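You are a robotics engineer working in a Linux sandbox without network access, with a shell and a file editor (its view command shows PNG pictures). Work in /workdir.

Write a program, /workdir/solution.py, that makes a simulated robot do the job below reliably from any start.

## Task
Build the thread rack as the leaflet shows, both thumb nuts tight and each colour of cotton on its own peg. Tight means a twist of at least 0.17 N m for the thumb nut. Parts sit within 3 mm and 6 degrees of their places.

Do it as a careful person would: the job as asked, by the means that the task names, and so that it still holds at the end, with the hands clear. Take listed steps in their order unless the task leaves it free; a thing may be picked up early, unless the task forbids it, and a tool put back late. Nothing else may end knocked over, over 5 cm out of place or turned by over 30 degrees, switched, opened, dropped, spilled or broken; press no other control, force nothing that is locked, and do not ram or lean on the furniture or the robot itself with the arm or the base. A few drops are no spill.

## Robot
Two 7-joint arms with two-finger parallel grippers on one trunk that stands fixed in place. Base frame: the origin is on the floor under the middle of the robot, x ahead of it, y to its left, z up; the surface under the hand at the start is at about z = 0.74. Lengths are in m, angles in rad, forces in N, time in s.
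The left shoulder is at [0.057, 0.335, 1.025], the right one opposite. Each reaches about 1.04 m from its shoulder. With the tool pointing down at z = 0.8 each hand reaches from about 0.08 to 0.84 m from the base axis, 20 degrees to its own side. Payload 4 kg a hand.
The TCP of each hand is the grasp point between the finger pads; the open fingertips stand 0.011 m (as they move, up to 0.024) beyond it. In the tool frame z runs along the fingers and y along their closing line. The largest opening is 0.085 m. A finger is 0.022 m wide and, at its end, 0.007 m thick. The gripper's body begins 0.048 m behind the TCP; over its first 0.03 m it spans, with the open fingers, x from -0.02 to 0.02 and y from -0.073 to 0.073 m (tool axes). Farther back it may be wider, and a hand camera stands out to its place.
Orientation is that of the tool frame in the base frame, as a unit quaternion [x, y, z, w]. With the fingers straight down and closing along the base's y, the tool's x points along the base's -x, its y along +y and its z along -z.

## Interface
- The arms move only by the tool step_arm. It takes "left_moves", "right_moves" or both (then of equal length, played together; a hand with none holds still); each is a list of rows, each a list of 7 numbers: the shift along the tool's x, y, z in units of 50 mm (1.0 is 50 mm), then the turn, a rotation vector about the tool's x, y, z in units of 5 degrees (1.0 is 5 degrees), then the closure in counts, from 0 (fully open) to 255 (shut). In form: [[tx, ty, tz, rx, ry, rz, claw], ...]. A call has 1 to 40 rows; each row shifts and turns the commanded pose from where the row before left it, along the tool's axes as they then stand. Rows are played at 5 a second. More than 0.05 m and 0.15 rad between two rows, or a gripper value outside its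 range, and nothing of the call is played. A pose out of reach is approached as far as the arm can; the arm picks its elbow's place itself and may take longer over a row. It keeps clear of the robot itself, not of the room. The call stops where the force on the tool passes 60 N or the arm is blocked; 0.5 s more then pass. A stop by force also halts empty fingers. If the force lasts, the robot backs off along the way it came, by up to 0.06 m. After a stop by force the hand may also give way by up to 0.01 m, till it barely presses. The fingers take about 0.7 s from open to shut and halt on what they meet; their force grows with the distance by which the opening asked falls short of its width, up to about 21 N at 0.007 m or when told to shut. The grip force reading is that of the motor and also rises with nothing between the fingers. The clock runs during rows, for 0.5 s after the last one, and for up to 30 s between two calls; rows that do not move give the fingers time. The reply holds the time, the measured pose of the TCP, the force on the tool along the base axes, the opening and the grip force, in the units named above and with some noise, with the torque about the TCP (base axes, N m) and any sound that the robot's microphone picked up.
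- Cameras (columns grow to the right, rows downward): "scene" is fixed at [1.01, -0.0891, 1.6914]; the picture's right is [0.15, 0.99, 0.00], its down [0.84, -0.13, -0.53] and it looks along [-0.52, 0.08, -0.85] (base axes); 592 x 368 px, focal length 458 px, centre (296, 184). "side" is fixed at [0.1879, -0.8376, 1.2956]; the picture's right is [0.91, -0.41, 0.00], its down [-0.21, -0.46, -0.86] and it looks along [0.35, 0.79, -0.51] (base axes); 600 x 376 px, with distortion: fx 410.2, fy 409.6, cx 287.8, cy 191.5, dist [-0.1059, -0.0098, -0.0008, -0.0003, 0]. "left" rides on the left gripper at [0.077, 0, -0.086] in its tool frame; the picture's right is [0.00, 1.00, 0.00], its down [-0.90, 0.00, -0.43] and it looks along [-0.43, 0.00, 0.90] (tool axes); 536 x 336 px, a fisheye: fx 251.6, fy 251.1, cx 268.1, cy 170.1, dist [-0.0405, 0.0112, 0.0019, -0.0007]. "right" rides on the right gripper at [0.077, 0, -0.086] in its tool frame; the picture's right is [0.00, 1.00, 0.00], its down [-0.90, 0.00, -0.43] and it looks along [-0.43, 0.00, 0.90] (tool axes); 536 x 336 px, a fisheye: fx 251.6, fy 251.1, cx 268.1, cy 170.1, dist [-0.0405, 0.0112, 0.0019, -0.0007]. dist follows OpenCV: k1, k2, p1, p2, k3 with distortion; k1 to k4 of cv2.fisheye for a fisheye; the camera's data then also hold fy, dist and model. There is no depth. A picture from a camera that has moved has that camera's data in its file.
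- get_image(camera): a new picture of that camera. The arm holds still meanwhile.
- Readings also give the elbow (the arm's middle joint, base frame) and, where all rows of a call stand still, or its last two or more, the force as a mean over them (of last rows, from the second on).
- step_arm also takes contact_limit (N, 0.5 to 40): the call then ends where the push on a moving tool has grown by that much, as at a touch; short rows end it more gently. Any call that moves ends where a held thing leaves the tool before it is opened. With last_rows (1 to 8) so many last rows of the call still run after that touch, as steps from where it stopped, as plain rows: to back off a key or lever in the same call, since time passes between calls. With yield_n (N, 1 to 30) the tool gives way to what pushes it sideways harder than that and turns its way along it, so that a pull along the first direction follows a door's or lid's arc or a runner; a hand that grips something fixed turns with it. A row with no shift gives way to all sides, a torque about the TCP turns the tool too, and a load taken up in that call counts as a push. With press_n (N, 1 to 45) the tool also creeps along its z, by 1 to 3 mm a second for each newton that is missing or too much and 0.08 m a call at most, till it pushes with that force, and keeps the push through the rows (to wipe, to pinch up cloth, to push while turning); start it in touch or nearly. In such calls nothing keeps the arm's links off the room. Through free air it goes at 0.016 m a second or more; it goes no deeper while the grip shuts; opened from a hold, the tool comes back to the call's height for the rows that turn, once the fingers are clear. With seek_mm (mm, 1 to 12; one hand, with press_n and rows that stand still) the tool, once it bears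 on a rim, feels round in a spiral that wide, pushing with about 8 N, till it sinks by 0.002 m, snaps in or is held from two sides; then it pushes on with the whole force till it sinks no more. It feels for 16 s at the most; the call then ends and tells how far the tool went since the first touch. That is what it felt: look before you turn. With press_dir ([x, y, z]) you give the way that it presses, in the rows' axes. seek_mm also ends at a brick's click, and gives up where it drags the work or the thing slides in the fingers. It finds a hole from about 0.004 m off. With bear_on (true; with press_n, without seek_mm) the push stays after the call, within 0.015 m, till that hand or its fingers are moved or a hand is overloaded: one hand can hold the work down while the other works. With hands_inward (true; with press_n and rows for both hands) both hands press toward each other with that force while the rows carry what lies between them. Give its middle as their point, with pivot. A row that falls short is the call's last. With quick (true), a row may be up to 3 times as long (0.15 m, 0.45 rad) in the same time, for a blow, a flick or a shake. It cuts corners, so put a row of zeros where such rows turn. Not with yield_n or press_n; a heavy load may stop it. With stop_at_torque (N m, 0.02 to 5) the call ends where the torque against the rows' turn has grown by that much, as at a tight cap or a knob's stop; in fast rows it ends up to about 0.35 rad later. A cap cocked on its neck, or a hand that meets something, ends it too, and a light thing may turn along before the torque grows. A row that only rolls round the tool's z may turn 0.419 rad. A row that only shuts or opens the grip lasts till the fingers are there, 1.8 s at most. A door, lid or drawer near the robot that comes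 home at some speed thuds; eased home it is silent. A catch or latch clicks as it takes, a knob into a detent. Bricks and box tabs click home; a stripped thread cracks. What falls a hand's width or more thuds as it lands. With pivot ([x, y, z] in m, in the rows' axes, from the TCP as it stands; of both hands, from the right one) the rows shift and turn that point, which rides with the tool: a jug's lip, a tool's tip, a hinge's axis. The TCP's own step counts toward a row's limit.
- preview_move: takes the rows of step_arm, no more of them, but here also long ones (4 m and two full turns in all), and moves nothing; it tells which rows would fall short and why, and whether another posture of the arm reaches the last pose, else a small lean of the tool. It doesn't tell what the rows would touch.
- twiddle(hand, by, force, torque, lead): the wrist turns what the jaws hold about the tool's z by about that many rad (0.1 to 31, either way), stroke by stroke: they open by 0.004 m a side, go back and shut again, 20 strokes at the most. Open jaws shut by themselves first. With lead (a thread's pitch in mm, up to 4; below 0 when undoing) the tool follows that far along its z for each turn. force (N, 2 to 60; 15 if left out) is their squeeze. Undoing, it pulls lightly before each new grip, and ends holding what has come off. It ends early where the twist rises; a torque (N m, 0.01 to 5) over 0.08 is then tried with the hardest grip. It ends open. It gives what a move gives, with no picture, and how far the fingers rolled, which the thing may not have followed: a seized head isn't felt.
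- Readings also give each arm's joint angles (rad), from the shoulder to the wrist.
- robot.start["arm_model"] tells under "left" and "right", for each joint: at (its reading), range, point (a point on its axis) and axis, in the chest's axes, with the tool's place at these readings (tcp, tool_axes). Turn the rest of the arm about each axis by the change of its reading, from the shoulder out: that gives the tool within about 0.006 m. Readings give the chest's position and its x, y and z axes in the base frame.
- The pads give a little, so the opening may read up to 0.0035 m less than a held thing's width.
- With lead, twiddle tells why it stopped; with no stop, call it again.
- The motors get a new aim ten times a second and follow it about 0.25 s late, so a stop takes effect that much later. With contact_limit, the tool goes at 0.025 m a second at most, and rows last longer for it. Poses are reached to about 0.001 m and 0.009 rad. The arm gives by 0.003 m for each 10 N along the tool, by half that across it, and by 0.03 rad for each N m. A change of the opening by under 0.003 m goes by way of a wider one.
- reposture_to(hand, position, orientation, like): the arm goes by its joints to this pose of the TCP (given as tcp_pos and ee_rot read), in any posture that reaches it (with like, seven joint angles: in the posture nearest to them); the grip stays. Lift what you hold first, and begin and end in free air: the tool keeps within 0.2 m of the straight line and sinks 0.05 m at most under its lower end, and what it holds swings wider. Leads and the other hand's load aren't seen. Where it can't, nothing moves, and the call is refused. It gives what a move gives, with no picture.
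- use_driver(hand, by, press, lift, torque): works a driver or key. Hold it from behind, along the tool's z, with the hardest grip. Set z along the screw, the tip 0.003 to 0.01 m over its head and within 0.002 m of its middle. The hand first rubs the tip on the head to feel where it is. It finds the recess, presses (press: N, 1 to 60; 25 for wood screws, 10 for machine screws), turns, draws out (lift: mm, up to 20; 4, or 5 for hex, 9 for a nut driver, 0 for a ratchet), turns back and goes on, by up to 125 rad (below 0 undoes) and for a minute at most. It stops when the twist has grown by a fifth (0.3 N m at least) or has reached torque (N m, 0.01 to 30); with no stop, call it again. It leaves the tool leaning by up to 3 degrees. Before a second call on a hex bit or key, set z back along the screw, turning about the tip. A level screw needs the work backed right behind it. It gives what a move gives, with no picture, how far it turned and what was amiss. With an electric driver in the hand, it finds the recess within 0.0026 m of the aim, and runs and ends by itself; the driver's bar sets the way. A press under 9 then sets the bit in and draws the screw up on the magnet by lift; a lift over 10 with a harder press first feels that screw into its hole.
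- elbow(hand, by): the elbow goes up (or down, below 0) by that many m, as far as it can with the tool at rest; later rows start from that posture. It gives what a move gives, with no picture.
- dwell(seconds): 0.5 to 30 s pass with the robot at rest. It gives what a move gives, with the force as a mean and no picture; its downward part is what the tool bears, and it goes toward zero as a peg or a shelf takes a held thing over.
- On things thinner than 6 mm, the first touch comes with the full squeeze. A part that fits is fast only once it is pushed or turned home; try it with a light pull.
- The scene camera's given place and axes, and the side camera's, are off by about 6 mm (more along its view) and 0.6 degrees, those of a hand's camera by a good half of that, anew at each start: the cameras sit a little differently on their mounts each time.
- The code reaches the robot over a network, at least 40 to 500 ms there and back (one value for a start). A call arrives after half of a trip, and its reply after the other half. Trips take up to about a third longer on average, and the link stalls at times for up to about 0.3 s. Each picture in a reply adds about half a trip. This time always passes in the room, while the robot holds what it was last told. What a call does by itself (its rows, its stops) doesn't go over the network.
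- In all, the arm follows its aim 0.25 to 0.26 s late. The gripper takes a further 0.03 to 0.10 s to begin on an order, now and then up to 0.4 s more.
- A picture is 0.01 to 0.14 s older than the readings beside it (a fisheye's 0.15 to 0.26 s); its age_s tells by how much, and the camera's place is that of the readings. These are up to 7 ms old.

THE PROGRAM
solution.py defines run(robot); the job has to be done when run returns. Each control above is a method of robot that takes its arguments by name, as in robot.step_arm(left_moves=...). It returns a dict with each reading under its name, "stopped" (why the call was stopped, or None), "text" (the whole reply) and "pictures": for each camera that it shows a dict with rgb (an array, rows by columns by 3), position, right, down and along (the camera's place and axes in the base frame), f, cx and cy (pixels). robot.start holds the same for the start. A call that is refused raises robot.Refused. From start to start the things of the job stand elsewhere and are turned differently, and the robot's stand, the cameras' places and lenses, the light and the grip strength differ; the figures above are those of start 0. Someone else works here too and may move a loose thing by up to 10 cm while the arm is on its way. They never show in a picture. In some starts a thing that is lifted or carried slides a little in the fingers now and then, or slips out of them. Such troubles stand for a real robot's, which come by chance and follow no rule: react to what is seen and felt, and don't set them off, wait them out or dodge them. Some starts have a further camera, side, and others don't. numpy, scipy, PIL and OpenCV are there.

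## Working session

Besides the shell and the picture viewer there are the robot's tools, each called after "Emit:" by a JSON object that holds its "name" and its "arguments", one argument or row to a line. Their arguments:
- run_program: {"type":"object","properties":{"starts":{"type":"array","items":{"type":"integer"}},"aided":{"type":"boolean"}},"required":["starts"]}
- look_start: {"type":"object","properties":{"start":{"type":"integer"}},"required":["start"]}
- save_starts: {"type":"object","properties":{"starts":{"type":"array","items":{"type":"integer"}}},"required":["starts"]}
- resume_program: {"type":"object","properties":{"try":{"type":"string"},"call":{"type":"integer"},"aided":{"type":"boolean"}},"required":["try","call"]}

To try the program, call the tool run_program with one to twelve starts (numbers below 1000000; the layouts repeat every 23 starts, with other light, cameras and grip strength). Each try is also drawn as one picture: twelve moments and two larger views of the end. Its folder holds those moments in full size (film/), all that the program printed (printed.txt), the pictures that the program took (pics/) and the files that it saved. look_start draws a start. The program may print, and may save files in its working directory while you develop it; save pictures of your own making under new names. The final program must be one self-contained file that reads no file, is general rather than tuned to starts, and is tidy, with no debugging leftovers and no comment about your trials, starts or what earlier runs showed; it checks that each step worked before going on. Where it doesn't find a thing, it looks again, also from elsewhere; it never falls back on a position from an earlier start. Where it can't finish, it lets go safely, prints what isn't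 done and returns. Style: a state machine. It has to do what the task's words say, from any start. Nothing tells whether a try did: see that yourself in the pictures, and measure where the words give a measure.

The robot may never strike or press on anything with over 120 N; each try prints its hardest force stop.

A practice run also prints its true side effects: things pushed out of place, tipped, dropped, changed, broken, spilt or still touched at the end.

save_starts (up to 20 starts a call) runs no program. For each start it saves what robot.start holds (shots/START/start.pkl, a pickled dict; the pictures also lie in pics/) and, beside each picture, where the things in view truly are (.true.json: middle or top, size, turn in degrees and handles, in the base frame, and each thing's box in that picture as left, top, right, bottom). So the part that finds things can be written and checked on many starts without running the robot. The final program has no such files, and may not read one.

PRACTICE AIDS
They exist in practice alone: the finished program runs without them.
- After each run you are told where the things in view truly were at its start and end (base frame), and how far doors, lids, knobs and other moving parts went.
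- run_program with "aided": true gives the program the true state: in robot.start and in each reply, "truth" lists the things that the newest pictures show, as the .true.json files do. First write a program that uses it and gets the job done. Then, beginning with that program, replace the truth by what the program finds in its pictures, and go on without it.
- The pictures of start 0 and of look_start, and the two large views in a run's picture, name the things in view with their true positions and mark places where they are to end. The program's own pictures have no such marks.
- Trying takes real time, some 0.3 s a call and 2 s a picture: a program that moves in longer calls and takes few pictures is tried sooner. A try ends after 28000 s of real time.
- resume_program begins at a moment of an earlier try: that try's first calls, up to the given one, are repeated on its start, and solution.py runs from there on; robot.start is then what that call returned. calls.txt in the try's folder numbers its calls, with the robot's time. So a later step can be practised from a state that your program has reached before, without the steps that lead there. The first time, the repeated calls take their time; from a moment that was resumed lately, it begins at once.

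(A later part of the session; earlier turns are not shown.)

```bash
cd /workdir; cat src/60_grasps.py src/65_steps.py
```

```text
# ---------------------------------------------------------------- choosing grasps

HOVER = 0.04


@dataclass
class Grips:
    """Ways to hold a shape: the tool's poses in its axes, the jaws (shut on it, and open round it) and their costs."""
    poses: np.ndarray
    jaws: np.ndarray
    costs: np.ndarray

    def __getitem__(self, chosen):
        return Grips(self.poses[chosen], self.jaws[chosen], self.costs[chosen])


def pinches(shape, closing, width, faces, anchors, pitches, depths, asides=(0,), weight=0.1, extra=0, marks=()):
    """Holds across a pair of faces: the anchor lies so deep in the pads and so far aside of their middle.

    A hold costs more for a short bite, for a long lever, and for each of the marks that the camera does not show.
    """
    tip, sideways = fingertip(width * MM), np.cross(closing, -Z)
    face = np.vstack([apply(solid.pose, list(itertools.product(*[Shape.spread(half, 1.5 * MM) for half in solid.half])))
                      for solid in faces])
    hand = hand_balls(int(width + 12))
    for anchor, pitch, depth, aside in itertools.product(anchors, pitches, depths, asides):
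        pose = frame_zx(np.array(anchor) * MM, -Z, sideways) @ turn(np.radians(pitch) * Y) \
            @ frame((aside * MM, 0, depth * MM - tip))
        local = (apply(inverse(pose), face + error * MM * sideways) for error in (-2, 2))
        patches = [points[(np.abs(points[:, 0]) < 10.5 * MM) & (np.abs(points[:, 2] - tip + 0.016) < 0.015)]
                   for points in local]
        bite = min(np.minimum(tip - patch[:, 2], 11 * MM - np.abs(patch[:, 0])).max(initial=0) for patch in patches)
        if bite < 3 * MM or shape.body.distance(np.c_[apply(pose, hand[:, :3]), hand[:, 3]]).min() < 3 * MM:
            continue
        if shape.body.distance(as_balls(apply(pose, MOUNT[None, :3, 3]))).min() < 0.04:
            continue
        spread = max(min(np.sqrt(patch.var(axis=0).sum()) for patch in patches), 0.1 * MM)
        lever = np.linalg.norm((apply(pose, patches[0].mean(axis=0)) - shape.core.mean(axis=0))[:2])
        if lever * weight < 25 * spread:
            cost = 6 * MM / spread + lever * (weight / 11 / spread + 8) + 3 * np.exp((3 * MM - bite) / (2 * MM))
            sights = [unit(apply(inverse(pose @ MOUNT), mark)) for mark in marks]
            cost += sum(1.5 * (sight[1] < -0.52) for sight in sights)
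            yield pose, np.array([width, max(width + 9, 24)]) * MM, cost + extra
            if width > 20 and shape is not SIDE:
                yield pose, np.array([width, width + 4.5]) * MM, cost + extra + 0.4


@functools.lru_cache(maxsize=None)
def grips_of(shape):
    def pitches(most):
        return range(-most, most + 1, 15)

    def plank(length, width, top, marks=()):
        return pinches(shape, Y, width, [box((-length, length), (0, 0), (0, top))],
                       [(x, 0, top / 2) for x in (0, -22, 22, -44, 44, -70, 70)], pitches(60), range(-10, 7, 2),
                       weight=0.6, marks=marks)

    def endwise(length):
        return [(frame_zx(shape.middle, -X, way * Y) @ frame((0, 0, depth * MM - fingertip(length * MM))),
                 np.array([length, length + 9]) * MM, 3) for way in (-1, 1) for depth in (3, 8)]

    def edgewise(y, top):
        return [(frame_zx(np.array([0, y, top / 2]) * MM, way * X, sense * Y) @ turn(np.radians(pitch) * Y)
                 @ frame((0, 0, depth * MM - fingertip(top * MM))), np.array([top, top + 9]) * MM, 12 - y / 20 - depth / 2)
                for way, sense, pitch in itertools.product((-1, 1), (-1, 1), pitches(45))
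                for depth in np.array([3, 6]) - 11 * abs(np.sin(np.radians(pitch)))]

    if shape is REEL:
        holds = [*pinches(REEL, Y, 26, [box((0, 0), (0, 0), (0, 40))], [(0, 0, 28)], pitches(120), (1, 5, 9, 14), (-5, 0, 5)),
                 *endwise(40)]
    elif shape is NUT:
        holds = [*pinches(NUT, Y, 26, [box((0, 0), (0, 0), NUT_HEAD)], [(0, 0, 12)], pitches(180)[1:], (0, 2, 4, 6, 9),
                          (-8.5, -7, -3.5, 0, 3.5, 7, 8.5)), *endwise(NUT_HEAD[1])]
    elif shape is RAIL:
        holds = list(plank(110, 34, RAIL_TOP))
        for closing, x in itertools.product((X, Y), PEGS[1:3]):
            holds += pinches(RAIL, closing, 5.6, [box((x, x), (0, 0), (RAIL_TOP, PEG_TOP - 3))], [(x, 0, 25)],
                             pitches(75), (4, 9), weight=0.6, extra=4)
    elif shape is BAR:
        holds = plank(114, 22, BAR_TOP, [np.array([x, 0, BAR_TOP]) * MM for x in (-SLOT_X, SLOT_X)])
    else:
        plates = [Solid(solid.pose, solid.half * [0, 1, 1]) for solid in SIDE.solids if not solid.round]
        anchors = [(0, -78, 24), (0, -55, 24), (0, -26, 46), (0, 0, 46), (0, 10, 52), (0, 26, 72), (0, 78, 60), (0, 78, 140)]
        post = [box((-5, 5), (78, 78), (104, 160))]
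        holds = [hold for way in (-1, 1) for hold in (
            *pinches(SIDE, way * X, 10, plates, anchors, pitches(90), (2, 7, 14), weight=1.3),
            *pinches(SIDE, way * Y, 24, post, [(0, 78, 135)], pitches(135), (-6, -3, 0, 3, 10), weight=2.0))]
        for way, skew in itertools.product((-1, 1), np.radians([-23, 23])):
            holds += pinches(SIDE, way * heading(np.pi / 2 + skew), round(24 * np.cos(skew) + 10 * abs(np.sin(skew))), post,
                             [(0, 78, 135)], (-85, -75, -60, 60, 75, 85), (8, 14), weight=2.0, extra=2 + 3 * abs(skew))
        holds += edgewise(-30, STEPS[1][1])
    return Grips(*(np.array(column) for column in zip(*holds)))


def backed_off(poses, by=HOVER):
    """The poses drawn back as nearly upward as the plane of the pads allows."""
    closing, poses = poses[..., :3, 1], poses.copy()
    poses[..., :3, 3] += by * unit(Z - closing[..., 2:] * closing)
    return poses


def awkwardness(hand, poses):
    """What it costs to work at the poses: the arm's strain, the tool's lean, and likeness to what has failed."""
    flat = poses.reshape(-1, 4, 4)
    upward = flat[:, 2, :3]
    lean = 0.8 * (1 + upward[:, 2]) + 0.6 * np.maximum(-upward[:, 0], 0) + np.abs(upward[:, 1])
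    cost = np.maximum(hand.strain(flat), hand.strain(backed_off(flat))) + lean
    for unlike in (flat - pose for owner, pose in hand.rig.shunned if owner is hand):
        cost += 4 * np.exp(-np.sum((unlike[:, :2, 3] / 0.03) ** 2, axis=1) - np.sum((unlike[:, :3, :3] / 0.6) ** 2, axis=(1, 2)))
    return np.where(np.abs(upward[:, 1]) < 0.7, cost, np.inf).reshape(poses.shape[:-2])


def crowding(hand, gaps):
    """What it costs to work with these gaps to other things; more after each failure."""
    narrow = 3 * (1 + 2 * len(hand.rig.shunned)) * np.exp(-np.abs(gaps) / (2.5 * MM))
    return np.where(gaps > MM, narrow + 0.5 * np.exp(-np.abs(gaps) / 0.015), np.inf)


class Options:
    """The poses with which a hand could hold a thing at one place; their costs are made exact only as needed."""

    def __init__(self, hand, thing, pose, grips):
        self.hand, self.grips, self.obstacles = hand, grips, hand.obstacles(thing)
        self.poses = pose @ thing.shape.symmetries @ grips.poses[:, None]
        self.awkward = awkwardness(hand, self.poses)
        self.cost, self.exact = self.awkward.copy(), np.isinf(self.awkward)
        self.weigh(*np.nonzero(~self.exact), whole=False)

    def weigh(self, rows, columns, whole):
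        spreads = self.grips.jaws[rows, 1]
        for spread in np.unique(spreads):
            chosen = rows[spreads == spread], columns[spreads == spread]
            poses, body = self.poses[chosen], self.hand.body(spread)
            if whole:
                gaps = np.min([*self.hand.clearance(poses, body, self.obstacles),
                               *self.hand.clearance(backed_off(poses, HOVER / 2), body, self.obstacles)], axis=0)
                for lift in LIFTS[:7:2]:
                    above = self.hand.raised(backed_off(poses), lift)
                    gaps = np.minimum(gaps, self.hand.clearance(above, body, self.obstacles)[0])
            else:
                tips = body[(body[:, 2] > body[:, 2].max() - 1e-6)]
                gaps = np.minimum(*self.hand.clearance(poses, tips, self.obstacles))
            self.cost[chosen] = self.awkward[chosen] + crowding(self.hand, gaps)
            self.exact[chosen] = whole | np.isinf(self.cost[chosen])

    def refine(self, rows):
        columns = np.argsort(self.cost[rows], axis=1)[:, :4]
        rows = np.broadcast_to(rows[:, None], columns.shape)
        vague = ~self.exact[rows, columns]
        self.weigh(rows[vague], columns[vague], whole=True)

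    def best(self, row):
        return self.poses[row, self.cost[row].argmin()]


def agree(*options, count=1):
    """The cheapest grips that suit all the options: their indices and their costs."""
    while True:
        total = options[0].grips.costs + sum(option.cost.min(axis=1) for option in options)
        order = np.argsort(total)[:count + 15]
        order = order[np.isfinite(total[order])]
        best = order[:count]
        if all(option.exact[best, option.cost[best].argmin(axis=1)].all() for option in options):
            return best, total[best]
        for option in options:
            option.refine(order)


@dataclass
class Move:
    """One carry of a thing: to its place in the rack, or to a stop on the way where it is taken anew."""
    cost: float
    hand: Hand
    thing: Thing
    grasp: np.ndarray
    jaws: np.ndarray
    stop: np.ndarray = None


def carry(hand, thing, start, goal, grips):
    """The best way to carry the thing from one pose to another in one hold, or None."""
    taking, leaving = Options(hand, thing, start, grips), Options(hand, thing, goal, grips)
    for row, cost in zip(*agree(taking, leaving)):
        return Move(cost + 0.5 * hand.is_parked, hand, thing, taking.best(row), grips.jaws[row])
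    return None


def cheapest(moves):
    return min((move for move in moves if move), key=lambda move: move.cost, default=None)


class Relief:
    """How high the table and the things on it stand: the least and the most within a finger's breadth of each point."""

    CELL, SPAN = 2 * MM, 0.8

    def __init__(self, rig, things):
        self.corner = rig.area.pose[:2, 3] - self.SPAN
        heights = np.zeros([int(2 * self.SPAN / self.CELL)] * 2, np.float32)
        blocks = [solid.corners() for thing in things for solid in thing.solids]
        for points in [rig.ground, *sorted(blocks, key=lambda points: points[:, 2].max())]:
            cv2.fillConvexPoly(heights, cv2.convexHull(self.cells(points)), float(points[:, 2].max()))
        self.least, self.most = ndimage.minimum_filter(heights, 7), ndimage.maximum_filter(heights, 11)

    def cells(self, points):
        return np.clip(np.round((points[..., :2] - self.corner) / self.CELL), 0, 2 * self.SPAN / self.CELL - 1).astype(np.int32)

    def bears(self, footprints, level, share):
        """Which footprints are clear of anything above the level, and rest on it with this share of their points."""
        column, row = np.moveaxis(self.cells(footprints), -1, 0)
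        return ((self.most[row, column] < level + 2 * MM).all(axis=1)
                & ((self.least[row, column] > level - 2 * MM).mean(axis=1) >= share))


def resting_places(rig, thing):
    """Poses in which the thing could be set down, upright or as it lies; a long one may bridge a gap."""
    shape, relief = thing.shape, Relief(rig, [other for other in rig.things if other is not thing])
    attitudes = lying(shape, UPRIGHT + ON_EDGE * (shape is NUT), [0])
    if (thing.pose @ shape.symmetries)[:, 2, 2].max() < 0.5:
        attitudes.append(squared(thing))
    spots, poses = np.array([frame(point * [1, 1, 0]) for point in raster(rig.area, 0.025)]), []
    for attitude, level in itertools.product(attitudes, TABLE + np.array(LEVELS) * MM):
        rest = shape.resting(shifted(attitude, -apply(attitude, shape.middle)), level)
        footprint = apply(rest, np.vstack([shape.edges[:, :3], shape.core])) * [1, 1, 0]
        footprint = np.unique(np.round(footprint / (4 * MM)), axis=0) * 4 * MM
        turns, share = (shape.turns, 0.75) if abs(rest[2, 2]) > 0.9 else (1, 0.6)
        for yaw in yaw_of(rig.area.pose) + np.arange(0, 2 * np.pi / turns - 0.01, np.pi / 6):
            places = spots @ turn(yaw * Z)
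            footprints = footprint @ places[:, :3, :3].transpose(0, 2, 1) + places[:, None, :3, 3]
            poses += list(places[relief.bears(footprints, level, share if shape.size > 0.05 else 1)] @ rest)
    return np.array(poses).reshape(-1, 4, 4)


def ease(hand, thing, places, grips):
    """For each place about the least cost of holding the thing there in one of the grips."""
    result = np.full(len(places), np.inf)
    if not len(grips.costs):
        return result
    shape, obstacles, body = thing.shape, hand.obstacles(thing), hand.body(np.median(grips.jaws[:, 1]))
    holds, is_tip = shape.symmetries[::2 if shape.turns > 2 else 1] @ grips.poses[:, None], body[:, 2] > -0.02
    for index, place in enumerate(places):
        poses = place @ holds
        floor = np.where(is_tip, apply(place, shape.corners)[:, 2].min(), TABLE)
        spare = np.min(poses[..., 2, :3] @ body[:, :3].T - body[:, 3] - floor, axis=-1) + poses[..., 2, 3]
        rows, columns = np.nonzero(spare > MM)
        poses = poses[rows, columns]
        cost = awkwardness(hand, poses) + grips.costs[rows]
        best = np.argsort(cost)[:min(12, np.isfinite(cost).sum()):2]
        if len(best):
            result[index] = np.min(cost[best] + crowding(hand, hand.clearance(poses[best], body, obstacles)[0]))
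    return result


def workable(hand, thing, pose):
    """A choice of the grips that work at this pose."""
    grips = grips_of(thing.shape)
    rows, _ = agree(Options(hand, thing, pose, grips), count=150)
    return grips[rows]


def unfinished(place):
    """What a stop costs from which the thing cannot go straight to its goal: less the more nearly upright it is."""
    return 30 + 10 * tilt_of(place)


def by_way_of_a_stop(rig, thing, goal):
    """The best first move where the thing has to be set down and taken anew, or None."""
    taking, leaving = ({hand: grips for hand in rig.hands for grips in [workable(hand, thing, pose)] if len(grips.costs)}
                       for pose in (thing.pose, goal))
    if not taking or not leaving:
        return None
    everywhere = resting_places(rig, thing)
    remoteness = np.linalg.norm(everywhere[:, :3, 3] - rig.all(BASE)[0].centre, axis=1)
    everywhere = everywhere[np.argsort(remoteness * np.random.default_rng(0).random(len(everywhere)))]
    moves = []
    for batch in range(0, min(len(everywhere), 1200), 300):
        places = everywhere[batch:batch + 300]
        promise = np.zeros(len(places))
        for choice, most in ((taking, promise + np.inf), (leaving, np.array([unfinished(place) for place in places]))):
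            hopeful = np.isfinite(promise)
            promise[hopeful] += np.min([ease(hand, thing, places[hopeful], grips[::1 + len(grips.costs) // 50])
                                        for hand, grips in choice.items()] + [most[hopeful]], axis=0)
        for place in places[np.argsort(promise)[:min(10, np.isfinite(promise).sum())]]:
            first, second = (cheapest(carry(hand, thing, start, end, grips) for hand, grips in choice.items())
                             for choice, start, end in ((taking, thing.pose, place), (leaving, place, goal)))
            if first:
                first.stop = place
                first.cost += second.cost if second else unfinished(place)
                moves.append(first)
        if any(move.cost < 30 for move in moves):
            break
    return cheapest(moves)


def plan(rig, things, goals, bearable):
    """The best first move toward the first goal, or None; the things that are left must serve the later goals.

    A stop on the way is considered only where no straight carry has a bearable cost.
    """
    moves = [[cheapest(carry(hand, thing, thing.pose, goal, grips_of(thing.shape)) for hand in rig.hands) for thing in things]
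             for goal in goals[:len(things)]]
    costs = np.array([[move.cost if move else 50 for move in row] for row in moves])
    costs[1:] = np.minimum(costs[1:], 15)
    easy = [move if move and move.cost < bearable else None for move in moves[0]]
    return (easy[linear_sum_assignment(costs)[1][0]] or cheapest(easy)
            or cheapest([*moves[0], *(by_way_of_a_stop(rig, thing, goals[0]) for thing in things)]))


# ---------------------------------------------------------------- the leaflet's steps

@dataclass
class Joint:
    """How a kind of part meets the rack, in millimetres of the rack's axes.

    Its ends go in one after the other; each is aimed by its inset toward the part's middle,
    and goes in where it misses its opening by less than its window.
    """
    ends: np.ndarray
    depth: float
    windows: tuple = ((1.1, 1.1), (1.1, 1.1))
    insets: tuple = (0, 0)


NUT_TRAVEL = 6.5 * MM
ONE_END, TWO_ENDS = np.zeros((1, 3)), np.array([-SLOT_X * X, SLOT_X * X])
JOINTS = {SIDE: Joint(np.array([-90 * Y, 90 * Y]), SLOT_TOP - SLOT_FLOOR, ((0.55, 4), (4, 0.8)), (3, 0.5)),
          RAIL: Joint(TWO_ENDS, DOWEL), REEL: Joint(ONE_END, PEG_TOP - RAIL_TOP),
          BAR: Joint(TWO_ENDS, STUD_TOP - POST_TOP), NUT: Joint(ONE_END, STUD_TOP - POST_TOP - BAR_TOP)}


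@dataclass(eq=False)
class Step:
    """One part of the rack: it goes to a point (millimetres) of the part below, or midway between two."""
    name: str
    shape: Shape
    below: tuple = ()
    point: tuple = (0, 0, 0)
    colour: str = ""
    part: Thing = None
    seat: np.ndarray = None
    done: bool = False
    failures: int = 0
    stops: int = 0
    inspect_first: bool = False

    @property
    def goal(self):
        poses = [step.part.pose @ frame(np.array(self.point) * MM) for step in self.below]
        if len(poses) == 1:
            return poses[0]
        left, right = (pose[:3, 3] for pose in poses)
        return frame_zx((left + right) / 2, Z, right - left)

    def matched(self, pose):
        """The same placing of the part, with its axes as near to the goal's as its symmetry allows."""
        poses = pose @ self.shape.symmetries
        return poses[np.argmax(np.einsum("nij,ij->n", poses[:, :3, :3], self.goal[:3, :3]))]

    def misses(self, pose):
        """By how much each end of the part at this pose misses its place, in the goal's axes."""
        ends = JOINTS[self.shape].ends * MM
        return apply(inverse(self.goal) @ self.matched(pose), ends) - ends

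    def is_met_by(self, pose):
        """Whether the part at this pose is in its place, or a nut on its thread.

        A part that has missed its opening stands high or well aside, so its height is judged most strictly.
        """
        misses = self.misses(pose)
        return (misses[:, 2].max() < 2.5 * MM + (self.shape is NUT) * (NUT_TRAVEL + 1.5 * MM)
                and np.linalg.norm(misses[:, :2], axis=1).max() < 4.5 * MM
                and tilt_of(self.matched(pose)) < (0.25 if self.shape in (RAIL, BAR) else 0.1))


def leaflet_steps():
    base = Step("base", BASE)
    sides = [Step(f"{name} side", SIDE, (base,), (x, 0, SLOT_FLOOR)) for name, x in (("left", -SLOT_X), ("right", SLOT_X))]
    rails = [Step(f"{name} rail", RAIL, tuple(sides), (0, y, top)) for name, (y, top) in zip(("bottom", "middle", "top"), STEPS)]
    rows = (("white", "grey", "brown", "black"), ("green", "teal", "blue", "purple"), ("red", "orange", "yellow", "pink"))
    reels = [Step(f"{colour} reel", REEL, (rail,), (x, 0, RAIL_TOP), colour)
             for rail, colours in zip(rails[::-1], rows) for colour, x in zip(colours, PEGS)]
    bar = Step("tie bar", BAR, tuple(sides), (0, STUD_Y, POST_TOP))
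    nuts = [Step(f"{side.name.split()[0]} thumb nut", NUT, (side,), (0, STUD_Y, POST_TOP + BAR_TOP)) for side in sides]
    rails[0].inspect_first = bar.inspect_first = True
    return [base, *sides, *rails, *reels, bar, *nuts]
```

```bash
cd /workdir
python3 build.py; rm -rf /tmp/src_028; cp -r src /tmp/src_028; cp solution.py /tmp/solution_028.py; wc solution.py; grep -n "DBG\|note(\|snapshot\|deviation\|open(\|pickle" solution.py | head; grep -n "#" solution.py | grep -v "# ------" | cut -c1-170; python3 dev/lint.py | grep -v "unused local" | head -20; awk 'length>135' solution.py | wc -l; mkdir -p /tmp/dryrun; cd /tmp/dryrun; timeout 550 python3 /workdir/dev/dry.py 4 2>&1 | tail -5 | cut -c1-200
```

```text
  2706  16217 133686 solution.py
731:# Brightness, red against green and blue against green, as logarithms and relative to the boards.
1002:            guess.score += 0.04 * (guess.pose[2, 2] > 0)  # with its pegs up it has more to live up to
1088:    # kinematics
1177:    # moves
1267:    # How far the hold may be off: across the pads, along their closing line, and upward.
2081:# How far a part may sit from where it was last seen: millimetres and radians in its own axes.
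2367:    # getting to know the table
2520:    # building
2646:    # troubles, and the end
UNDEFINED run RESUME
UNDEFINED run SKIP
UNDEFINED call CAP
UNDEFINED call REAL
unused _run
unused persistent_id
unused persistent_load
attrs? []
3
4 t 1150 cpu 50
   The rack is built and both thumb nuts are tight.
```

Emit:
{"name": "run_program", "arguments": {
  "starts": [115,116,117,118,119,120,121,122,123,124,125,126]
}}

```text
start 115: the program ran to its end; ended at 1342 s after 713 calls; force stops 0; side effects: none; picture: runs/028_start115/film.png
truly, at the start (base frame, m): rack base middle [0.608, -0.041, 0.753], turned 2.0 degrees; red cotton reel middle [0.36, 0.251, 0.76], turned 168.0 degrees; orange cotton reel middle [0.368, 0.342, 0.76], turned -61.0 degrees; yellow cotton reel middle [0.396, 0.031, 0.76], turned 21.0 degrees; pink cotton reel middle [0.726, 0.242, 0.76], turned 141.0 degrees; green cotton reel middle [0.455, 0.033, 0.76], turned -75.0 degrees; teal cotton reel middle [0.466, 0.216, 0.776], turned -62.0 degrees; blue cotton reel middle [0.55, 0.256, 0.776], turned -29.0 degrees; purple cotton reel middle [0.371, -0.044, 0.76], turned -147.0 degrees; white cotton reel middle [0.541, 0.114, 0.76], turned 14.0 degrees; grey cotton reel middle [0.405, 0.391, 0.76], turned 1.0 degrees; brown cotton reel middle [0.734, 0.336, 0.753], turned 84.0 degrees; black cotton reel middle [0.57, 0.403, 0.76], turned 166.0 degrees; dark tie bar middle [0.6, 0.255, 0.761], turned -90.0 degrees; stepped side middle [0.612, -0.353, 0.836], turned 167.0 degrees; stepped side middle [0.667, -0.366, 0.836], turned 167.0 degrees
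truly, at the end (base frame, m): rack base middle [0.608, -0.041, 0.753], turned 2.0 degrees; red cotton reel middle [0.545, -0.11, 0.814], turned -114.0 degrees; orange cotton reel middle [0.588, -0.108, 0.814], turned 17.0 degrees; yellow cotton reel middle [0.632, -0.107, 0.814], turned 54.0 degrees; pink cotton reel middle [0.676, -0.105, 0.814], turned -140.0 degrees; green cotton reel middle [0.543, -0.058, 0.842], turned -23.0 degrees; teal cotton reel middle [0.587, -0.057, 0.842], turned 166.0 degrees; blue cotton reel middle [0.631, -0.055, 0.842], turned -43.0 degrees; purple cotton reel middle [0.675, -0.053, 0.842], turned -114.0 degrees; white cotton reel middle [0.542, -0.006, 0.87], turned -87.0 degrees; grey cotton reel middle [0.585, -0.004, 0.87], turned -84.0 degrees; brown cotton reel middle [0.628, -0.002, 0.87], turned -169.0 degrees; black cotton reel middle [0.672, 0.0, 0.87], turned 95.0 degrees; dark tie bar middle [0.606, 0.037, 0.917], turned 2.0 degrees; stepped side middle [0.508, -0.045, 0.842], turned 2.0 degrees; stepped side middle [0.708, -0.038, 0.842], turned 2.0 degrees
The rack is built and both thumb nuts are tight.

start 116: the program ran to its end; ended at 1437 s after 790 calls; force stops 0; side effects: none; picture: runs/028_start116/film.png
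truly, at the start (base frame, m): rack base middle [0.682, 0.062, 0.753], turned 56.0 degrees; red cotton reel middle [0.636, 0.306, 0.76], turned -126.0 degrees; orange cotton reel middle [0.427, 0.124, 0.776], turned 50.0 degrees; yellow cotton reel middle [0.592, 0.414, 0.76], turned -164.0 degrees; pink cotton reel middle [0.515, 0.203, 0.776], turned -85.0 degrees; green cotton reel middle [0.524, 0.096, 0.753], turned 41.0 degrees; teal cotton reel middle [0.366, 0.294, 0.776], turned 110.0 degrees; blue cotton reel middle [0.339, 0.236, 0.776], turned -25.0 degrees; purple cotton reel middle [0.508, 0.449, 0.76], turned 56.0 degrees; white cotton reel middle [0.368, 0.137, 0.776], turned -161.0 degrees; grey cotton reel middle [0.397, 0.063, 0.76], turned -50.0 degrees; brown cotton reel middle [0.395, 0.177, 0.776], turned 124.0 degrees; black cotton reel middle [0.297, 0.285, 0.76], turned 172.0 degrees; dark tie bar middle [0.501, 0.289, 0.761], turned -48.0 degrees; stepped side middle [0.878, -0.126, 0.836], turned -136.0 degrees; stepped side middle [0.919, -0.086, 0.836], turned -136.0 degrees
truly, at the end (base frame, m): rack base middle [0.682, 0.062, 0.753], turned 56.0 degrees; red cotton reel middle [0.7, -0.03, 0.814], turned 157.0 degrees; orange cotton reel middle [0.724, 0.006, 0.814], turned 110.0 degrees; yellow cotton reel middle [0.749, 0.042, 0.814], turned -138.0 degrees; pink cotton reel middle [0.774, 0.08, 0.814], turned -33.0 degrees; green cotton reel middle [0.657, 0.001, 0.842], turned 4.0 degrees; teal cotton reel middle [0.681, 0.036, 0.842], turned 39.0 degrees; blue cotton reel middle [0.706, 0.072, 0.842], turned 62.0 degrees; purple cotton reel middle [0.731, 0.109, 0.842], turned -35.0 degrees; white cotton reel middle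 [0.613, 0.029, 0.87], turned -170.0 degrees; grey cotton reel middle [0.639, 0.065, 0.87], turned -36.0 degrees; brown cotton reel middle [0.663, 0.101, 0.87], turned 78.0 degrees; black cotton reel middle [0.688, 0.137, 0.87], turned 81.0 degrees; dark tie bar middle [0.618, 0.105, 0.917], turned 56.0 degrees; stepped side middle [0.625, -0.02, 0.842], turned 56.0 degrees; stepped side middle [0.738, 0.145, 0.842], turned 56.0 degrees
right thumb nut: the thumb nut is not where it was
The rack is built and both thumb nuts are tight.

start 117: the program ran to its end; ended at 1313 s after 726 calls; force stops 0; side effects: none; picture: runs/028_start117/film.png
truly, at the start (base frame, m): rack base middle [0.667, 0.07, 0.753], turned -46.0 degrees; red cotton reel middle [0.587, -0.091, 0.76], turned 55.0 degrees; orange cotton reel middle [0.247, 0.241, 0.76], turned 54.0 degrees; yellow cotton reel middle [0.31, 0.314, 0.76], turned -40.0 degrees; pink cotton reel middle [0.475, 0.052, 0.76], turned 150.0 degrees; green cotton reel middle [0.445, 0.134, 0.776], turned -72.0 degrees; teal cotton reel middle [0.379, 0.204, 0.776], turned 147.0 degrees; blue cotton reel middle [0.271, 0.164, 0.753], turned -56.0 degrees; purple cotton reel middle [0.566, 0.382, 0.76], turned -57.0 degrees; white cotton reel middle [0.452, -0.013, 0.76], turned -96.0 degrees; grey cotton reel middle [0.52, 0.431, 0.76], turned -158.0 degrees; brown cotton reel middle [0.482, 0.161, 0.776], turned 147.0 degrees; black cotton reel middle [0.523, -0.037, 0.76], turned -85.0 degrees; dark tie bar middle [0.491, 0.286, 0.761], turned -45.0 degrees; stepped side middle [0.918, -0.117, 0.836], turned -131.0 degrees; stepped side middle [0.956, -0.074, 0.836], turned -131.0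 degrees
truly, at the end (base frame, m): rack base middle [0.667, 0.07, 0.753], turned -46.0 degrees; red cotton reel middle [0.575, 0.073, 0.814], turned 68.0 degrees; orange cotton reel middle [0.606, 0.04, 0.814], turned -41.0 degrees; yellow cotton reel middle [0.636, 0.01, 0.814], turned -117.0 degrees; pink cotton reel middle [0.666, -0.022, 0.814], turned -92.0 degrees; green cotton reel middle [0.611, 0.108, 0.842], turned -61.0 degrees; teal cotton reel middle [0.643, 0.076, 0.842], turned 129.0 degrees; blue cotton reel middle [0.672, 0.045, 0.842], turned -119.0 degrees; purple cotton reel middle [0.704, 0.013, 0.842], turned -28.0 degrees; white cotton reel middle [0.649, 0.144, 0.87], turned -112.0 degrees; grey cotton reel middle [0.68, 0.111, 0.87], turned 94.0 degrees; brown cotton reel middle [0.71, 0.081, 0.87], turned 56.0 degrees; black cotton reel middle [0.741, 0.049, 0.87], turned -26.0 degrees; dark tie bar middle [0.724, 0.125, 0.917], turned -46.0 degrees; stepped side middle [0.598, 0.142, 0.842], turned -46.0 degrees; stepped side middle [0.738, -0.002, 0.842], turned -46.0 degrees
The rack is built and both thumb nuts are tight.

start 118: the program ran to its end; ended at 1550 s after 829 calls; force stops 0; side effects: none; picture: runs/028_start118/film.png
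truly, at the start (base frame, m): rack base middle [0.348, -0.452, 0.753], turned -171.0 degrees; red cotton reel middle [0.545, -0.442, 0.76], turned 93.0 degrees; orange cotton reel middle [0.229, -0.27, 0.76], turned 155.0 degrees; yellow cotton reel middle [0.53, -0.261, 0.776], turned 118.0 degrees; pink cotton reel middle [0.336, -0.125, 0.776], turned 21.0 degrees; green cotton reel middle [0.223, -0.121, 0.76], turned 144.0 degrees; teal cotton reel middle [0.579, -0.129, 0.76], turned 92.0 degrees; blue cotton reel middle [0.28, -0.134, 0.776], turned -178.0 degrees; purple cotton reel middle [0.404, -0.121, 0.776], turned -122.0 degrees; white cotton reel middle [0.576, -0.085, 0.76], turned 53.0 degrees; grey cotton reel middle [0.286, -0.301, 0.776], turned 159.0 degrees; brown cotton reel middle [0.357, -0.291, 0.776], turned -144.0 degrees; black cotton reel middle [0.211, -0.208, 0.76], turned -15.0 degrees; dark tie bar middle [0.45, -0.195, 0.761], turned -90.0 degrees; stepped side middle [0.44, -0.751, 0.836], turned -180.0 degrees; stepped side middle [0.497, -0.75, 0.836], turned -180.0 degrees
truly, at the end (base frame, m): rack base middle [0.348, -0.452, 0.753], turned -171.0 degrees; red cotton reel middle [0.403, -0.376, 0.814], turned 27.0 degrees; orange cotton reel middle [0.36, -0.383, 0.814], turned -114.0 degrees; yellow cotton reel middle [0.316, -0.389, 0.814], turned 127.0 degrees; pink cotton reel middle [0.273, -0.396, 0.814], turned 26.0 degrees; green cotton reel middle [0.41, -0.427, 0.842], turned 63.0 degrees; teal cotton reel middle [0.368, -0.434, 0.842], turned -8.0 degrees; blue cotton reel middle [0.324, -0.44, 0.842], turned 11.0 degrees; purple cotton reel middle [0.28, -0.448, 0.842], turned -174.0 degrees; white cotton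 reel middle [0.419, -0.479, 0.87], turned -58.0 degrees; grey cotton reel middle [0.375, -0.486, 0.87], turned -177.0 degrees; brown cotton reel middle [0.333, -0.493, 0.87], turned -136.0 degrees; black cotton reel middle [0.288, -0.5, 0.87], turned -64.0 degrees; dark tie bar middle [0.36, -0.528, 0.917], turned -171.0 degrees; stepped side middle [0.249, -0.466, 0.842], turned -171.0 degrees; stepped side middle [0.446, -0.436, 0.842], turned -171.0 degrees
left side: the side does not sit in its place
top rail: the rail could not be grasped
top rail: the rail could not be grasped
right thumb nut: the thumb nut is not where it was
The rack is built and both thumb nuts are tight.

start 119: the program ran to its end; ended at 1834 s after 941 calls; force stops 0; side effects: none; picture: runs/028_start119/film.png
truly, at the start (base frame, m): rack base middle [0.701, -0.048, 0.753], turned -48.0 degrees; red cotton reel middle [0.648, 0.281, 0.76], turned -158.0 degrees; orange cotton reel middle [0.554, 0.245, 0.776], turned 119.0 degrees; yellow cotton reel middle [0.552, -0.119, 0.76], turned 56.0 degrees; pink cotton reel middle [0.728, 0.127, 0.76], turned -21.0 degrees; green cotton reel middle [0.612, -0.162, 0.76], turned 151.0 degrees; teal cotton reel middle [0.306, 0.073, 0.76], turned -106.0 degrees; blue cotton reel middle [0.441, 0.071, 0.776], turned 78.0 degrees; purple cotton reel middle [0.374, 0.231, 0.76], turned 73.0 degrees; white cotton reel middle [0.433, 0.003, 0.776], turned -90.0 degrees; grey cotton reel middle [0.383, 0.12, 0.776], turned 14.0 degrees; brown cotton reel middle [0.576, 0.329, 0.76], turned 160.0 degrees; black cotton reel middle [0.502, -0.085, 0.76], turned 0.0 degrees; dark tie bar middle [0.527, 0.18, 0.761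], turned -45.0 degrees; stepped side middle [0.948, -0.203, 0.836], turned -132.0 degrees; stepped side middle [0.986, -0.16, 0.836], turned -132.0 degrees
truly, at the end (base frame, m): rack base middle [0.702, -0.049, 0.753], turned -49.0 degrees; red cotton reel middle [0.61, -0.043, 0.814], turned 5.0 degrees; orange cotton reel middle [0.638, -0.075, 0.814], turned 83.0 degrees; yellow cotton reel middle [0.668, -0.108, 0.814], turned 77.0 degrees; pink cotton reel middle [0.697, -0.141, 0.814], turned 49.0 degrees; green cotton reel middle [0.648, -0.009, 0.842], turned 116.0 degrees; teal cotton reel middle [0.677, -0.042, 0.842], turned -109.0 degrees; blue cotton reel middle [0.706, -0.073, 0.842], turned 114.0 degrees; purple cotton reel middle [0.735, -0.106, 0.842], turned -22.0 degrees; white cotton reel middle [0.687, 0.026, 0.87], turned -6.0 degrees; grey cotton reel middle [0.716, -0.006, 0.87], turned -67.0 degrees; brown cotton reel middle [0.745, -0.039, 0.87], turned 143.0 degrees; black cotton reel middle [0.774, -0.072, 0.87], turned 25.0 degrees; dark tie bar middle [0.76, 0.004, 0.917], turned -48.0 degrees; stepped side middle [0.768, -0.123, 0.842], turned -49.0 degrees; stepped side middle [0.636, 0.026, 0.842], turned -49.0 degrees
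bottom rail: the rail did not come up
bottom rail: the rail did not come up
red reel: the red reel is not where it was
right thumb nut: the right thumb nut could not be turned: out of reach
right thumb nut: the right thumb nut is not tight yet
The rack is built and both thumb nuts are tight.

start 120: the program ran to its end; ended at 1436 s after 785 calls; force stops 0; side effects: none; picture: runs/028_start120/film.png
truly, at the start (base frame, m): rack base middle [0.691, 0.089, 0.753], turned -44.0 degrees; red cotton reel middle [0.45, 0.245, 0.776], turned -132.0 degrees; orange cotton reel middle [0.433, 0.322, 0.776], turned -117.0 degrees; yellow cotton reel middle [0.532, 0.392, 0.776], turned 44.0 degrees; pink cotton reel middle [0.35, 0.23, 0.776], turned -27.0 degrees; green cotton reel middle [0.681, 0.266, 0.753], turned -125.0 degrees; teal cotton reel middle [0.593, 0.409, 0.76], turned 12.0 degrees; blue cotton reel middle [0.599, 0.349, 0.776], turned 48.0 degrees; purple cotton reel middle [0.295, 0.291, 0.76], turned 80.0 degrees; white cotton reel middle [0.559, 0.29, 0.776], turned 53.0 degrees; grey cotton reel middle [0.379, 0.146, 0.76], turned -122.0 degrees; brown cotton reel middle [0.598, 0.246, 0.776], turned -114.0 degrees; black cotton reel middle [0.563, 0.189, 0.776], turned -74.0 degrees; dark tie bar middle [0.4, 0.404, 0.745], turned 45.0 degrees; stepped side middle [0.937, -0.045, 0.836], turned -126.0 degrees; stepped side middle [0.97, 0.001, 0.836], turned -126.0 degrees
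truly, at the end (base frame, m): rack base middle [0.692, 0.089, 0.753], turned -44.0 degrees; red cotton reel middle [0.6, 0.088, 0.814], turned 167.0 degrees; orange cotton reel middle [0.631, 0.056, 0.814], turned -170.0 degrees; yellow cotton reel middle [0.662, 0.026, 0.814], turned -33.0 degrees; pink cotton reel middle [0.694, -0.004, 0.814], turned -103.0 degrees; green cotton reel middle [0.636, 0.125, 0.842], turned 157.0 degrees; teal cotton reel middle [0.667, 0.095, 0.842], turned 8.0 degrees; blue cotton reel middle [0.699, 0.063, 0.842], turned 157.0 degrees; purple cotton reel middle [0.729, 0.033, 0.842], turned -13.0 degrees; white cotton reel middle [0.671, 0.161, 0.87], turned -8.0 degrees; grey cotton reel middle [0.703, 0.13, 0.87], turned -35.0 degrees; brown cotton reel middle [0.734, 0.1, 0.87], turned -82.0 degrees; black cotton reel middle [0.765, 0.07, 0.87], turned -31.0 degrees; dark tie bar middle [0.746, 0.144, 0.917], turned 136.0 degrees; stepped side middle [0.763, 0.019, 0.842], turned -44.0 degrees; stepped side middle [0.62, 0.158, 0.842], turned -44.0 degrees
The rack is built and both thumb nuts are tight.

start 121: the program ran to its end; ended at 1175 s after 689 calls; force stops 0; side effects: none; picture: runs/028_start121/film.png
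truly, at the start (base frame, m): rack base middle [0.478, -0.421, 0.753], turned 159.0 degrees; red cotton reel middle [0.574, -0.24, 0.776], turned -72.0 degrees; orange cotton reel middle [0.293, -0.289, 0.76], turned 77.0 degrees; yellow cotton reel middle [0.322, -0.054, 0.776], turned 124.0 degrees; pink cotton reel middle [0.339, -0.237, 0.776], turned -91.0 degrees; green cotton reel middle [0.267, -0.49, 0.76], turned 9.0 degrees; teal cotton reel middle [0.375, -0.144, 0.776], turned 11.0 degrees; blue cotton reel middle [0.272, -0.042, 0.76], turned -102.0 degrees; purple cotton reel middle [0.405, -0.226, 0.776], turned 156.0 degrees; white cotton reel middle [0.261, -0.208, 0.76], turned -151.0 degrees; grey cotton reel middle [0.294, -0.104, 0.776], turned -24.0 degrees; brown cotton reel middle [0.306, 0.015, 0.76], turned 48.0 degrees; black cotton reel middle [0.273, -0.34, 0.76], turned 81.0 degrees; dark tie bar middle [0.488, -0.114, 0.761], turned 95.0 degrees; stepped side middle [0.531, -0.712, 0.836], turned 175.0 degrees; stepped side middle [0.588, -0.717, 0.836], turned 175.0 degrees
truly, at the end (base frame, m): rack base middle [0.478, -0.421, 0.753], turned 159.0 degrees; red cotton reel middle [0.562, -0.384, 0.814], turned -5.0 degrees; orange cotton reel middle [0.521, -0.369, 0.814], turned 140.0 degrees; yellow cotton reel middle [0.48, -0.353, 0.814], turned 84.0 degrees; pink cotton reel middle [0.439, -0.336, 0.814], turned -40.0 degrees; green cotton reel middle [0.544, -0.432, 0.842], turned 164.0 degrees; teal cotton reel middle [0.503, -0.416, 0.842], turned 17.0 degrees; blue cotton reel middle [0.462, -0.401, 0.842], turned 140.0 degrees; purple cotton reel middle [0.421, -0.385, 0.842], turned 27.0 degrees; white cotton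 reel middle [0.525, -0.479, 0.87], turned 155.0 degrees; grey cotton reel middle [0.484, -0.464, 0.87], turned -60.0 degrees; brown cotton reel middle [0.444, -0.448, 0.87], turned -66.0 degrees; black cotton reel middle [0.403, -0.432, 0.87], turned 66.0 degrees; dark tie bar middle [0.449, -0.494, 0.917], turned -21.0 degrees; stepped side middle [0.385, -0.385, 0.842], turned 158.0 degrees; stepped side middle [0.571, -0.458, 0.842], turned 158.0 degrees
The rack is built and both thumb nuts are tight.

start 122: the program ran to its end; ended at 1219 s after 660 calls; force stops 0; side effects: none; picture: runs/028_start122/film.png
truly, at the start (base frame, m): rack base middle [0.423, -0.472, 0.753], turned -84.0 degrees; red cotton reel middle [0.603, -0.173, 0.76], turned -89.0 degrees; orange cotton reel middle [0.249, -0.194, 0.776], turned 11.0 degrees; yellow cotton reel middle [0.283, -0.153, 0.776], turned 178.0 degrees; pink cotton reel middle [0.569, -0.258, 0.76], turned -104.0 degrees; green cotton reel middle [0.268, -0.252, 0.776], turned -79.0 degrees; teal cotton reel middle [0.348, -0.224, 0.776], turned 151.0 degrees; blue cotton reel middle [0.229, -0.148, 0.76], turned 144.0 degrees; purple cotton reel middle [0.26, -0.053, 0.76], turned 143.0 degrees; white cotton reel middle [0.526, -0.083, 0.776], turned 97.0 degrees; grey cotton reel middle [0.347, -0.302, 0.776], turned 65.0 degrees; brown cotton reel middle [0.521, -0.247, 0.776], turned -72.0 degrees; black cotton reel middle [0.214, -0.259, 0.76], turned 80.0 degrees; dark tie bar middle [0.45, -0.195, 0.761], turned -90.0 degrees; stepped side middle [0.469, -0.784, 0.836], turned 171.0 degrees; stepped side middle [0.525, -0.793, 0.836], turned 171.0 degrees
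truly, at the end (base frame, m): rack base middle [0.423, -0.472, 0.753], turned -84.0 degrees; red cotton reel middle [0.351, -0.414, 0.814], turned -98.0 degrees; orange cotton reel middle [0.356, -0.458, 0.814], turned -164.0 degrees; yellow cotton reel middle [0.361, -0.501, 0.814], turned 5.0 degrees; pink cotton reel middle [0.366, -0.544, 0.814], turned -99.0 degrees; green cotton reel middle [0.403, -0.409, 0.842], turned -102.0 degrees; teal cotton reel middle [0.408, -0.453, 0.842], turned 144.0 degrees; blue cotton reel middle [0.412, -0.497, 0.842], turned 121.0 degrees; purple cotton reel middle [0.417, -0.54, 0.842], turned -74.0 degrees; white cotton reel middle [0.455, -0.403, 0.87], turned 137.0 degrees; grey cotton reel middle [0.459, -0.448, 0.87], turned -17.0 degrees; brown cotton reel middle [0.464, -0.491, 0.87], turned -155.0 degrees; black cotton reel middle [0.468, -0.534, 0.87], turned 166.0 degrees; dark tie bar middle [0.501, -0.464, 0.917], turned 97.0 degrees; stepped side middle [0.412, -0.373, 0.842], turned -84.0 degrees; stepped side middle [0.435, -0.571, 0.842], turned -84.0 degrees
The rack is built and both thumb nuts are tight.

start 123: the program ran to its end; ended at 1261 s after 707 calls; force stops 0; side effects: none; picture: runs/028_start123/film.png
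truly, at the start (base frame, m): rack base middle [0.382, -0.424, 0.753], turned -89.0 degrees; red cotton reel middle [0.209, -0.259, 0.76], turned 140.0 degrees; orange cotton reel middle [0.579, -0.178, 0.753], turned -106.0 degrees; yellow cotton reel middle [0.216, -0.14, 0.76], turned 33.0 degrees; pink cotton reel middle [0.611, -0.12, 0.76], turned 163.0 degrees; green cotton reel middle [0.555, -0.398, 0.76], turned 30.0 degrees; teal cotton reel middle [0.457, -0.079, 0.776], turned 168.0 degrees; blue cotton reel middle [0.274, -0.207, 0.776], turned 75.0 degrees; purple cotton reel middle [0.228, -0.2, 0.76], turned -177.0 degrees; white cotton reel middle [0.306, -0.071, 0.776], turned 44.0 degrees; grey cotton reel middle [0.435, -0.006, 0.76], turned -179.0 degrees; brown cotton reel middle [0.227, -0.411, 0.76], turned 157.0 degrees; black cotton reel middle [0.515, -0.042, 0.776], turned -115.0 degrees; dark tie bar middle [0.438, -0.227, 0.761], turned 168.0 degrees; stepped side middle [0.492, -0.739, 0.836], turned 180.0 degrees; stepped side middle [0.549, -0.739, 0.836], turned 180.0 degrees
truly, at the end (base frame, m): rack base middle [0.382, -0.424, 0.753], turned -89.0 degrees; red cotton reel middle [0.314, -0.36, 0.814], turned -116.0 degrees; orange cotton reel middle [0.315, -0.404, 0.814], turned -21.0 degrees; yellow cotton reel middle [0.317, -0.447, 0.814], turned -28.0 degrees; pink cotton reel middle [0.318, -0.491, 0.814], turned 147.0 degrees; green cotton reel middle [0.367, -0.359, 0.842], turned 37.0 degrees; teal cotton reel middle [0.368, -0.403, 0.842], turned 138.0 degrees; blue cotton reel middle [0.369, -0.446, 0.842], turned 43.0 degrees; purple cotton reel middle [0.369, -0.49, 0.842], turned 61.0 degrees; white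 cotton reel middle [0.419, -0.358, 0.87], turned 88.0 degrees; grey cotton reel middle [0.42, -0.403, 0.87], turned 14.0 degrees; brown cotton reel middle [0.421, -0.446, 0.87], turned 140.0 degrees; black cotton reel middle [0.422, -0.49, 0.87], turned 139.0 degrees; dark tie bar middle [0.46, -0.423, 0.917], turned 91.0 degrees; stepped side middle [0.379, -0.324, 0.842], turned -89.0 degrees; stepped side middle [0.384, -0.524, 0.842], turned -89.0 degrees
bottom rail: the right hand was stopped on its way: stopped in row 8 (right hand): the held thing left the tool; the commanded pose is now the measured one
The rack is built and both thumb nuts are tight.

start 124: the program ran to its end; ended at 1639 s after 879 calls; force stops 0; side effects: none; picture: runs/028_start124/film.png
truly, at the start (base frame, m): rack base middle [0.659, 0.061, 0.753], turned -48.0 degrees; red cotton reel middle [0.751, 0.164, 0.76], turned 23.0 degrees; orange cotton reel middle [0.503, 0.211, 0.776], turned 131.0 degrees; yellow cotton reel middle [0.534, 0.431, 0.753], turned -37.0 degrees; pink cotton reel middle [0.421, 0.239, 0.776], turned 121.0 degrees; green cotton reel middle [0.441, 0.137, 0.776], turned -180.0 degrees; teal cotton reel middle [0.603, 0.329, 0.76], turned -9.0 degrees; blue cotton reel middle [0.317, 0.146, 0.76], turned -106.0 degrees; purple cotton reel middle [0.373, 0.208, 0.776], turned 158.0 degrees; white cotton reel middle [0.248, 0.193, 0.76], turned -122.0 degrees; grey cotton reel middle [0.47, 0.489, 0.753], turned -37.0 degrees; brown cotton reel middle [0.46, -0.012, 0.76], turned 108.0 degrees; black cotton reel middle [0.685, 0.233, 0.76], turned 162.0 degrees; dark tie bar middle [0.491, 0.286, 0.761], turned -45.0 degrees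; stepped side middle [0.934, -0.134, 0.836], turned -145.0 degrees; stepped side middle [0.981, -0.101, 0.836], turned -145.0 degrees
truly, at the end (base frame, m): rack base middle [0.659, 0.061, 0.753], turned -48.0 degrees; red cotton reel middle [0.566, 0.066, 0.814], turned 122.0 degrees; orange cotton reel middle [0.596, 0.034, 0.814], turned -81.0 degrees; yellow cotton reel middle [0.625, 0.0, 0.814], turned -122.0 degrees; pink cotton reel middle [0.654, -0.032, 0.814], turned 74.0 degrees; green cotton reel middle [0.605, 0.101, 0.842], turned -169.0 degrees; teal cotton reel middle [0.635, 0.069, 0.842], turned -9.0 degrees; blue cotton reel middle [0.664, 0.037, 0.842], turned 79.0 degrees; purple cotton reel middle [0.694, 0.003, 0.842], turned 172.0 degrees; white cotton reel middle [0.643, 0.136, 0.87], turned -109.0 degrees; grey cotton reel middle [0.673, 0.103, 0.87], turned -86.0 degrees; brown cotton reel middle [0.702, 0.071, 0.87], turned 30.0 degrees; black cotton reel middle [0.731, 0.039, 0.87], turned 175.0 degrees; dark tie bar middle [0.716, 0.114, 0.917], turned -47.0 degrees; stepped side middle [0.591, 0.135, 0.842], turned -48.0 degrees; stepped side middle [0.726, -0.012, 0.842], turned -48.0 degrees
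bottom rail: the bottom rail did not go into its place
bottom rail: something is in the way under the rail
bottom rail: the rail is not where it was
The rack is built and both thumb nuts are tight.

start 125: the program ran to its end; ended at 1590 s after 779 calls; force stops 0; side effects: none; picture: runs/028_start125/film.png
truly, at the start (base frame, m): rack base middle [0.515, -0.359, 0.753], turned -86.0 degrees; red cotton reel middle [0.688, -0.036, 0.76], turned -103.0 degrees; orange cotton reel middle [0.674, -0.104, 0.76], turned -10.0 degrees; yellow cotton reel middle [0.352, -0.255, 0.76], turned 48.0 degrees; pink cotton reel middle [0.355, -0.403, 0.76], turned 83.0 degrees; green cotton reel middle [0.626, -0.174, 0.776], turned -85.0 degrees; teal cotton reel middle [0.451, -0.001, 0.776], turned 14.0 degrees; blue cotton reel middle [0.366, -0.026, 0.776], turned 122.0 degrees; purple cotton reel middle [0.417, -0.074, 0.776], turned -170.0 degrees; white cotton reel middle [0.475, 0.049, 0.76], turned 63.0 degrees; grey cotton reel middle [0.315, -0.009, 0.76], turned 121.0 degrees; brown cotton reel middle [0.31, -0.105, 0.76], turned -99.0 degrees; black cotton reel middle [0.419, 0.054, 0.76], turned -59.0 degrees; dark tie bar middle [0.55, -0.095, 0.761], turned -90.0 degrees; stepped side middle [0.556, -0.647, 0.836], turned 173.0 degrees; stepped side middle [0.613, -0.654, 0.836], turned 173.0 degrees
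truly, at the end (base frame, m): rack base middle [0.515, -0.359, 0.753], turned -86.0 degrees; red cotton reel middle [0.446, -0.298, 0.814], turned -141.0 degrees; orange cotton reel middle [0.449, -0.341, 0.814], turned -3.0 degrees; yellow cotton reel middle [0.451, -0.385, 0.814], turned 54.0 degrees; pink cotton reel middle [0.453, -0.43, 0.814], turned -17.0 degrees; green cotton reel middle [0.497, -0.295, 0.842], turned -108.0 degrees; teal cotton reel middle [0.5, -0.338, 0.842], turned -11.0 degrees; blue cotton reel middle [0.503, -0.383, 0.842], turned 49.0 degrees; purple cotton reel middle [0.506, -0.426, 0.842], turned 165.0 degrees; white cotton reel middle [0.549, -0.292, 0.87], turned 38.0 degrees; grey cotton reel middle [0.552, -0.336, 0.87], turned 50.0 degrees; brown cotton reel middle [0.554, -0.379, 0.87], turned -168.0 degrees; black cotton reel middle [0.558, -0.423, 0.87], turned 157.0 degrees; dark tie bar middle [0.593, -0.354, 0.917], turned 94.0 degrees; stepped side middle [0.508, -0.259, 0.842], turned -86.0 degrees; stepped side middle [0.522, -0.459, 0.842], turned -86.0 degrees
right side: the side is out of place
top rail: the rail did not come up
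left thumb nut: the thumb nut did not come up
The rack is built and both thumb nuts are tight.

start 126: the program ran to its end; ended at 1591 s after 870 calls; force stops 0; side effects: none; picture: runs/028_start126/film.png
truly, at the start (base frame, m): rack base middle [0.605, -0.052, 0.753], turned 49.0 degrees; red cotton reel middle [0.738, 0.138, 0.76], turned -23.0 degrees; orange cotton reel middle [0.518, 0.083, 0.776], turned -2.0 degrees; yellow cotton reel middle [0.697, 0.102, 0.76], turned -149.0 degrees; pink cotton reel middle [0.432, -0.03, 0.76], turned 38.0 degrees; green cotton reel middle [0.39, 0.179, 0.776], turned 64.0 degrees; teal cotton reel middle [0.605, 0.163, 0.776], turned -121.0 degrees; blue cotton reel middle [0.259, 0.188, 0.76], turned -26.0 degrees; purple cotton reel middle [0.34, 0.21, 0.776], turned 53.0 degrees; white cotton reel middle [0.602, 0.281, 0.76], turned 149.0 degrees; grey cotton reel middle [0.541, 0.367, 0.76], turned -155.0 degrees; brown cotton reel middle [0.499, 0.14, 0.776], turned -95.0 degrees; black cotton reel middle [0.453, 0.099, 0.776], turned -146.0 degrees; dark tie bar middle [0.491, 0.216, 0.761], turned -45.0 degrees; stepped side middle [0.911, -0.178, 0.836], turned -144.0 degrees; stepped side middle [0.957, -0.145, 0.836], turned -144.0 degrees
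truly, at the end (base frame, m): rack base middle [0.605, -0.052, 0.753], turned 49.0 degrees; red cotton reel middle [0.613, -0.145, 0.814], turned -75.0 degrees; orange cotton reel middle [0.641, -0.112, 0.814], turned 43.0 degrees; yellow cotton reel middle [0.67, -0.08, 0.814], turned -113.0 degrees; pink cotton reel middle [0.7, -0.047, 0.814], turned 103.0 degrees; green cotton reel middle [0.573, -0.112, 0.842], turned 126.0 degrees; teal cotton reel middle [0.603, -0.079, 0.842], turned 150.0 degrees; blue cotton reel middle [0.631, -0.045, 0.842], turned 150.0 degrees; purple cotton reel middle [0.66, -0.013, 0.842], turned -111.0 degrees; white cotton reel middle [0.533, -0.077, 0.87], turned -131.0 degrees; grey cotton reel middle [0.562, -0.044, 0.87], turned 27.0 degrees; brown cotton reel middle [0.591, -0.012, 0.87], turned -18.0 degrees; black cotton reel middle [0.62, 0.022, 0.87], turned 126.0 degrees; dark tie bar middle [0.547, -0.002, 0.917], turned 49.0 degrees; stepped side middle [0.54, -0.127, 0.842], turned 49.0 degrees; stepped side middle [0.671, 0.023, 0.842], turned 49.0 degrees
right side: the right hand did not reach its goal
white reel: the white reel is not where it was
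right thumb nut: the right hand did not reach its goal
The rack is built and both thumb nuts are tight.
```

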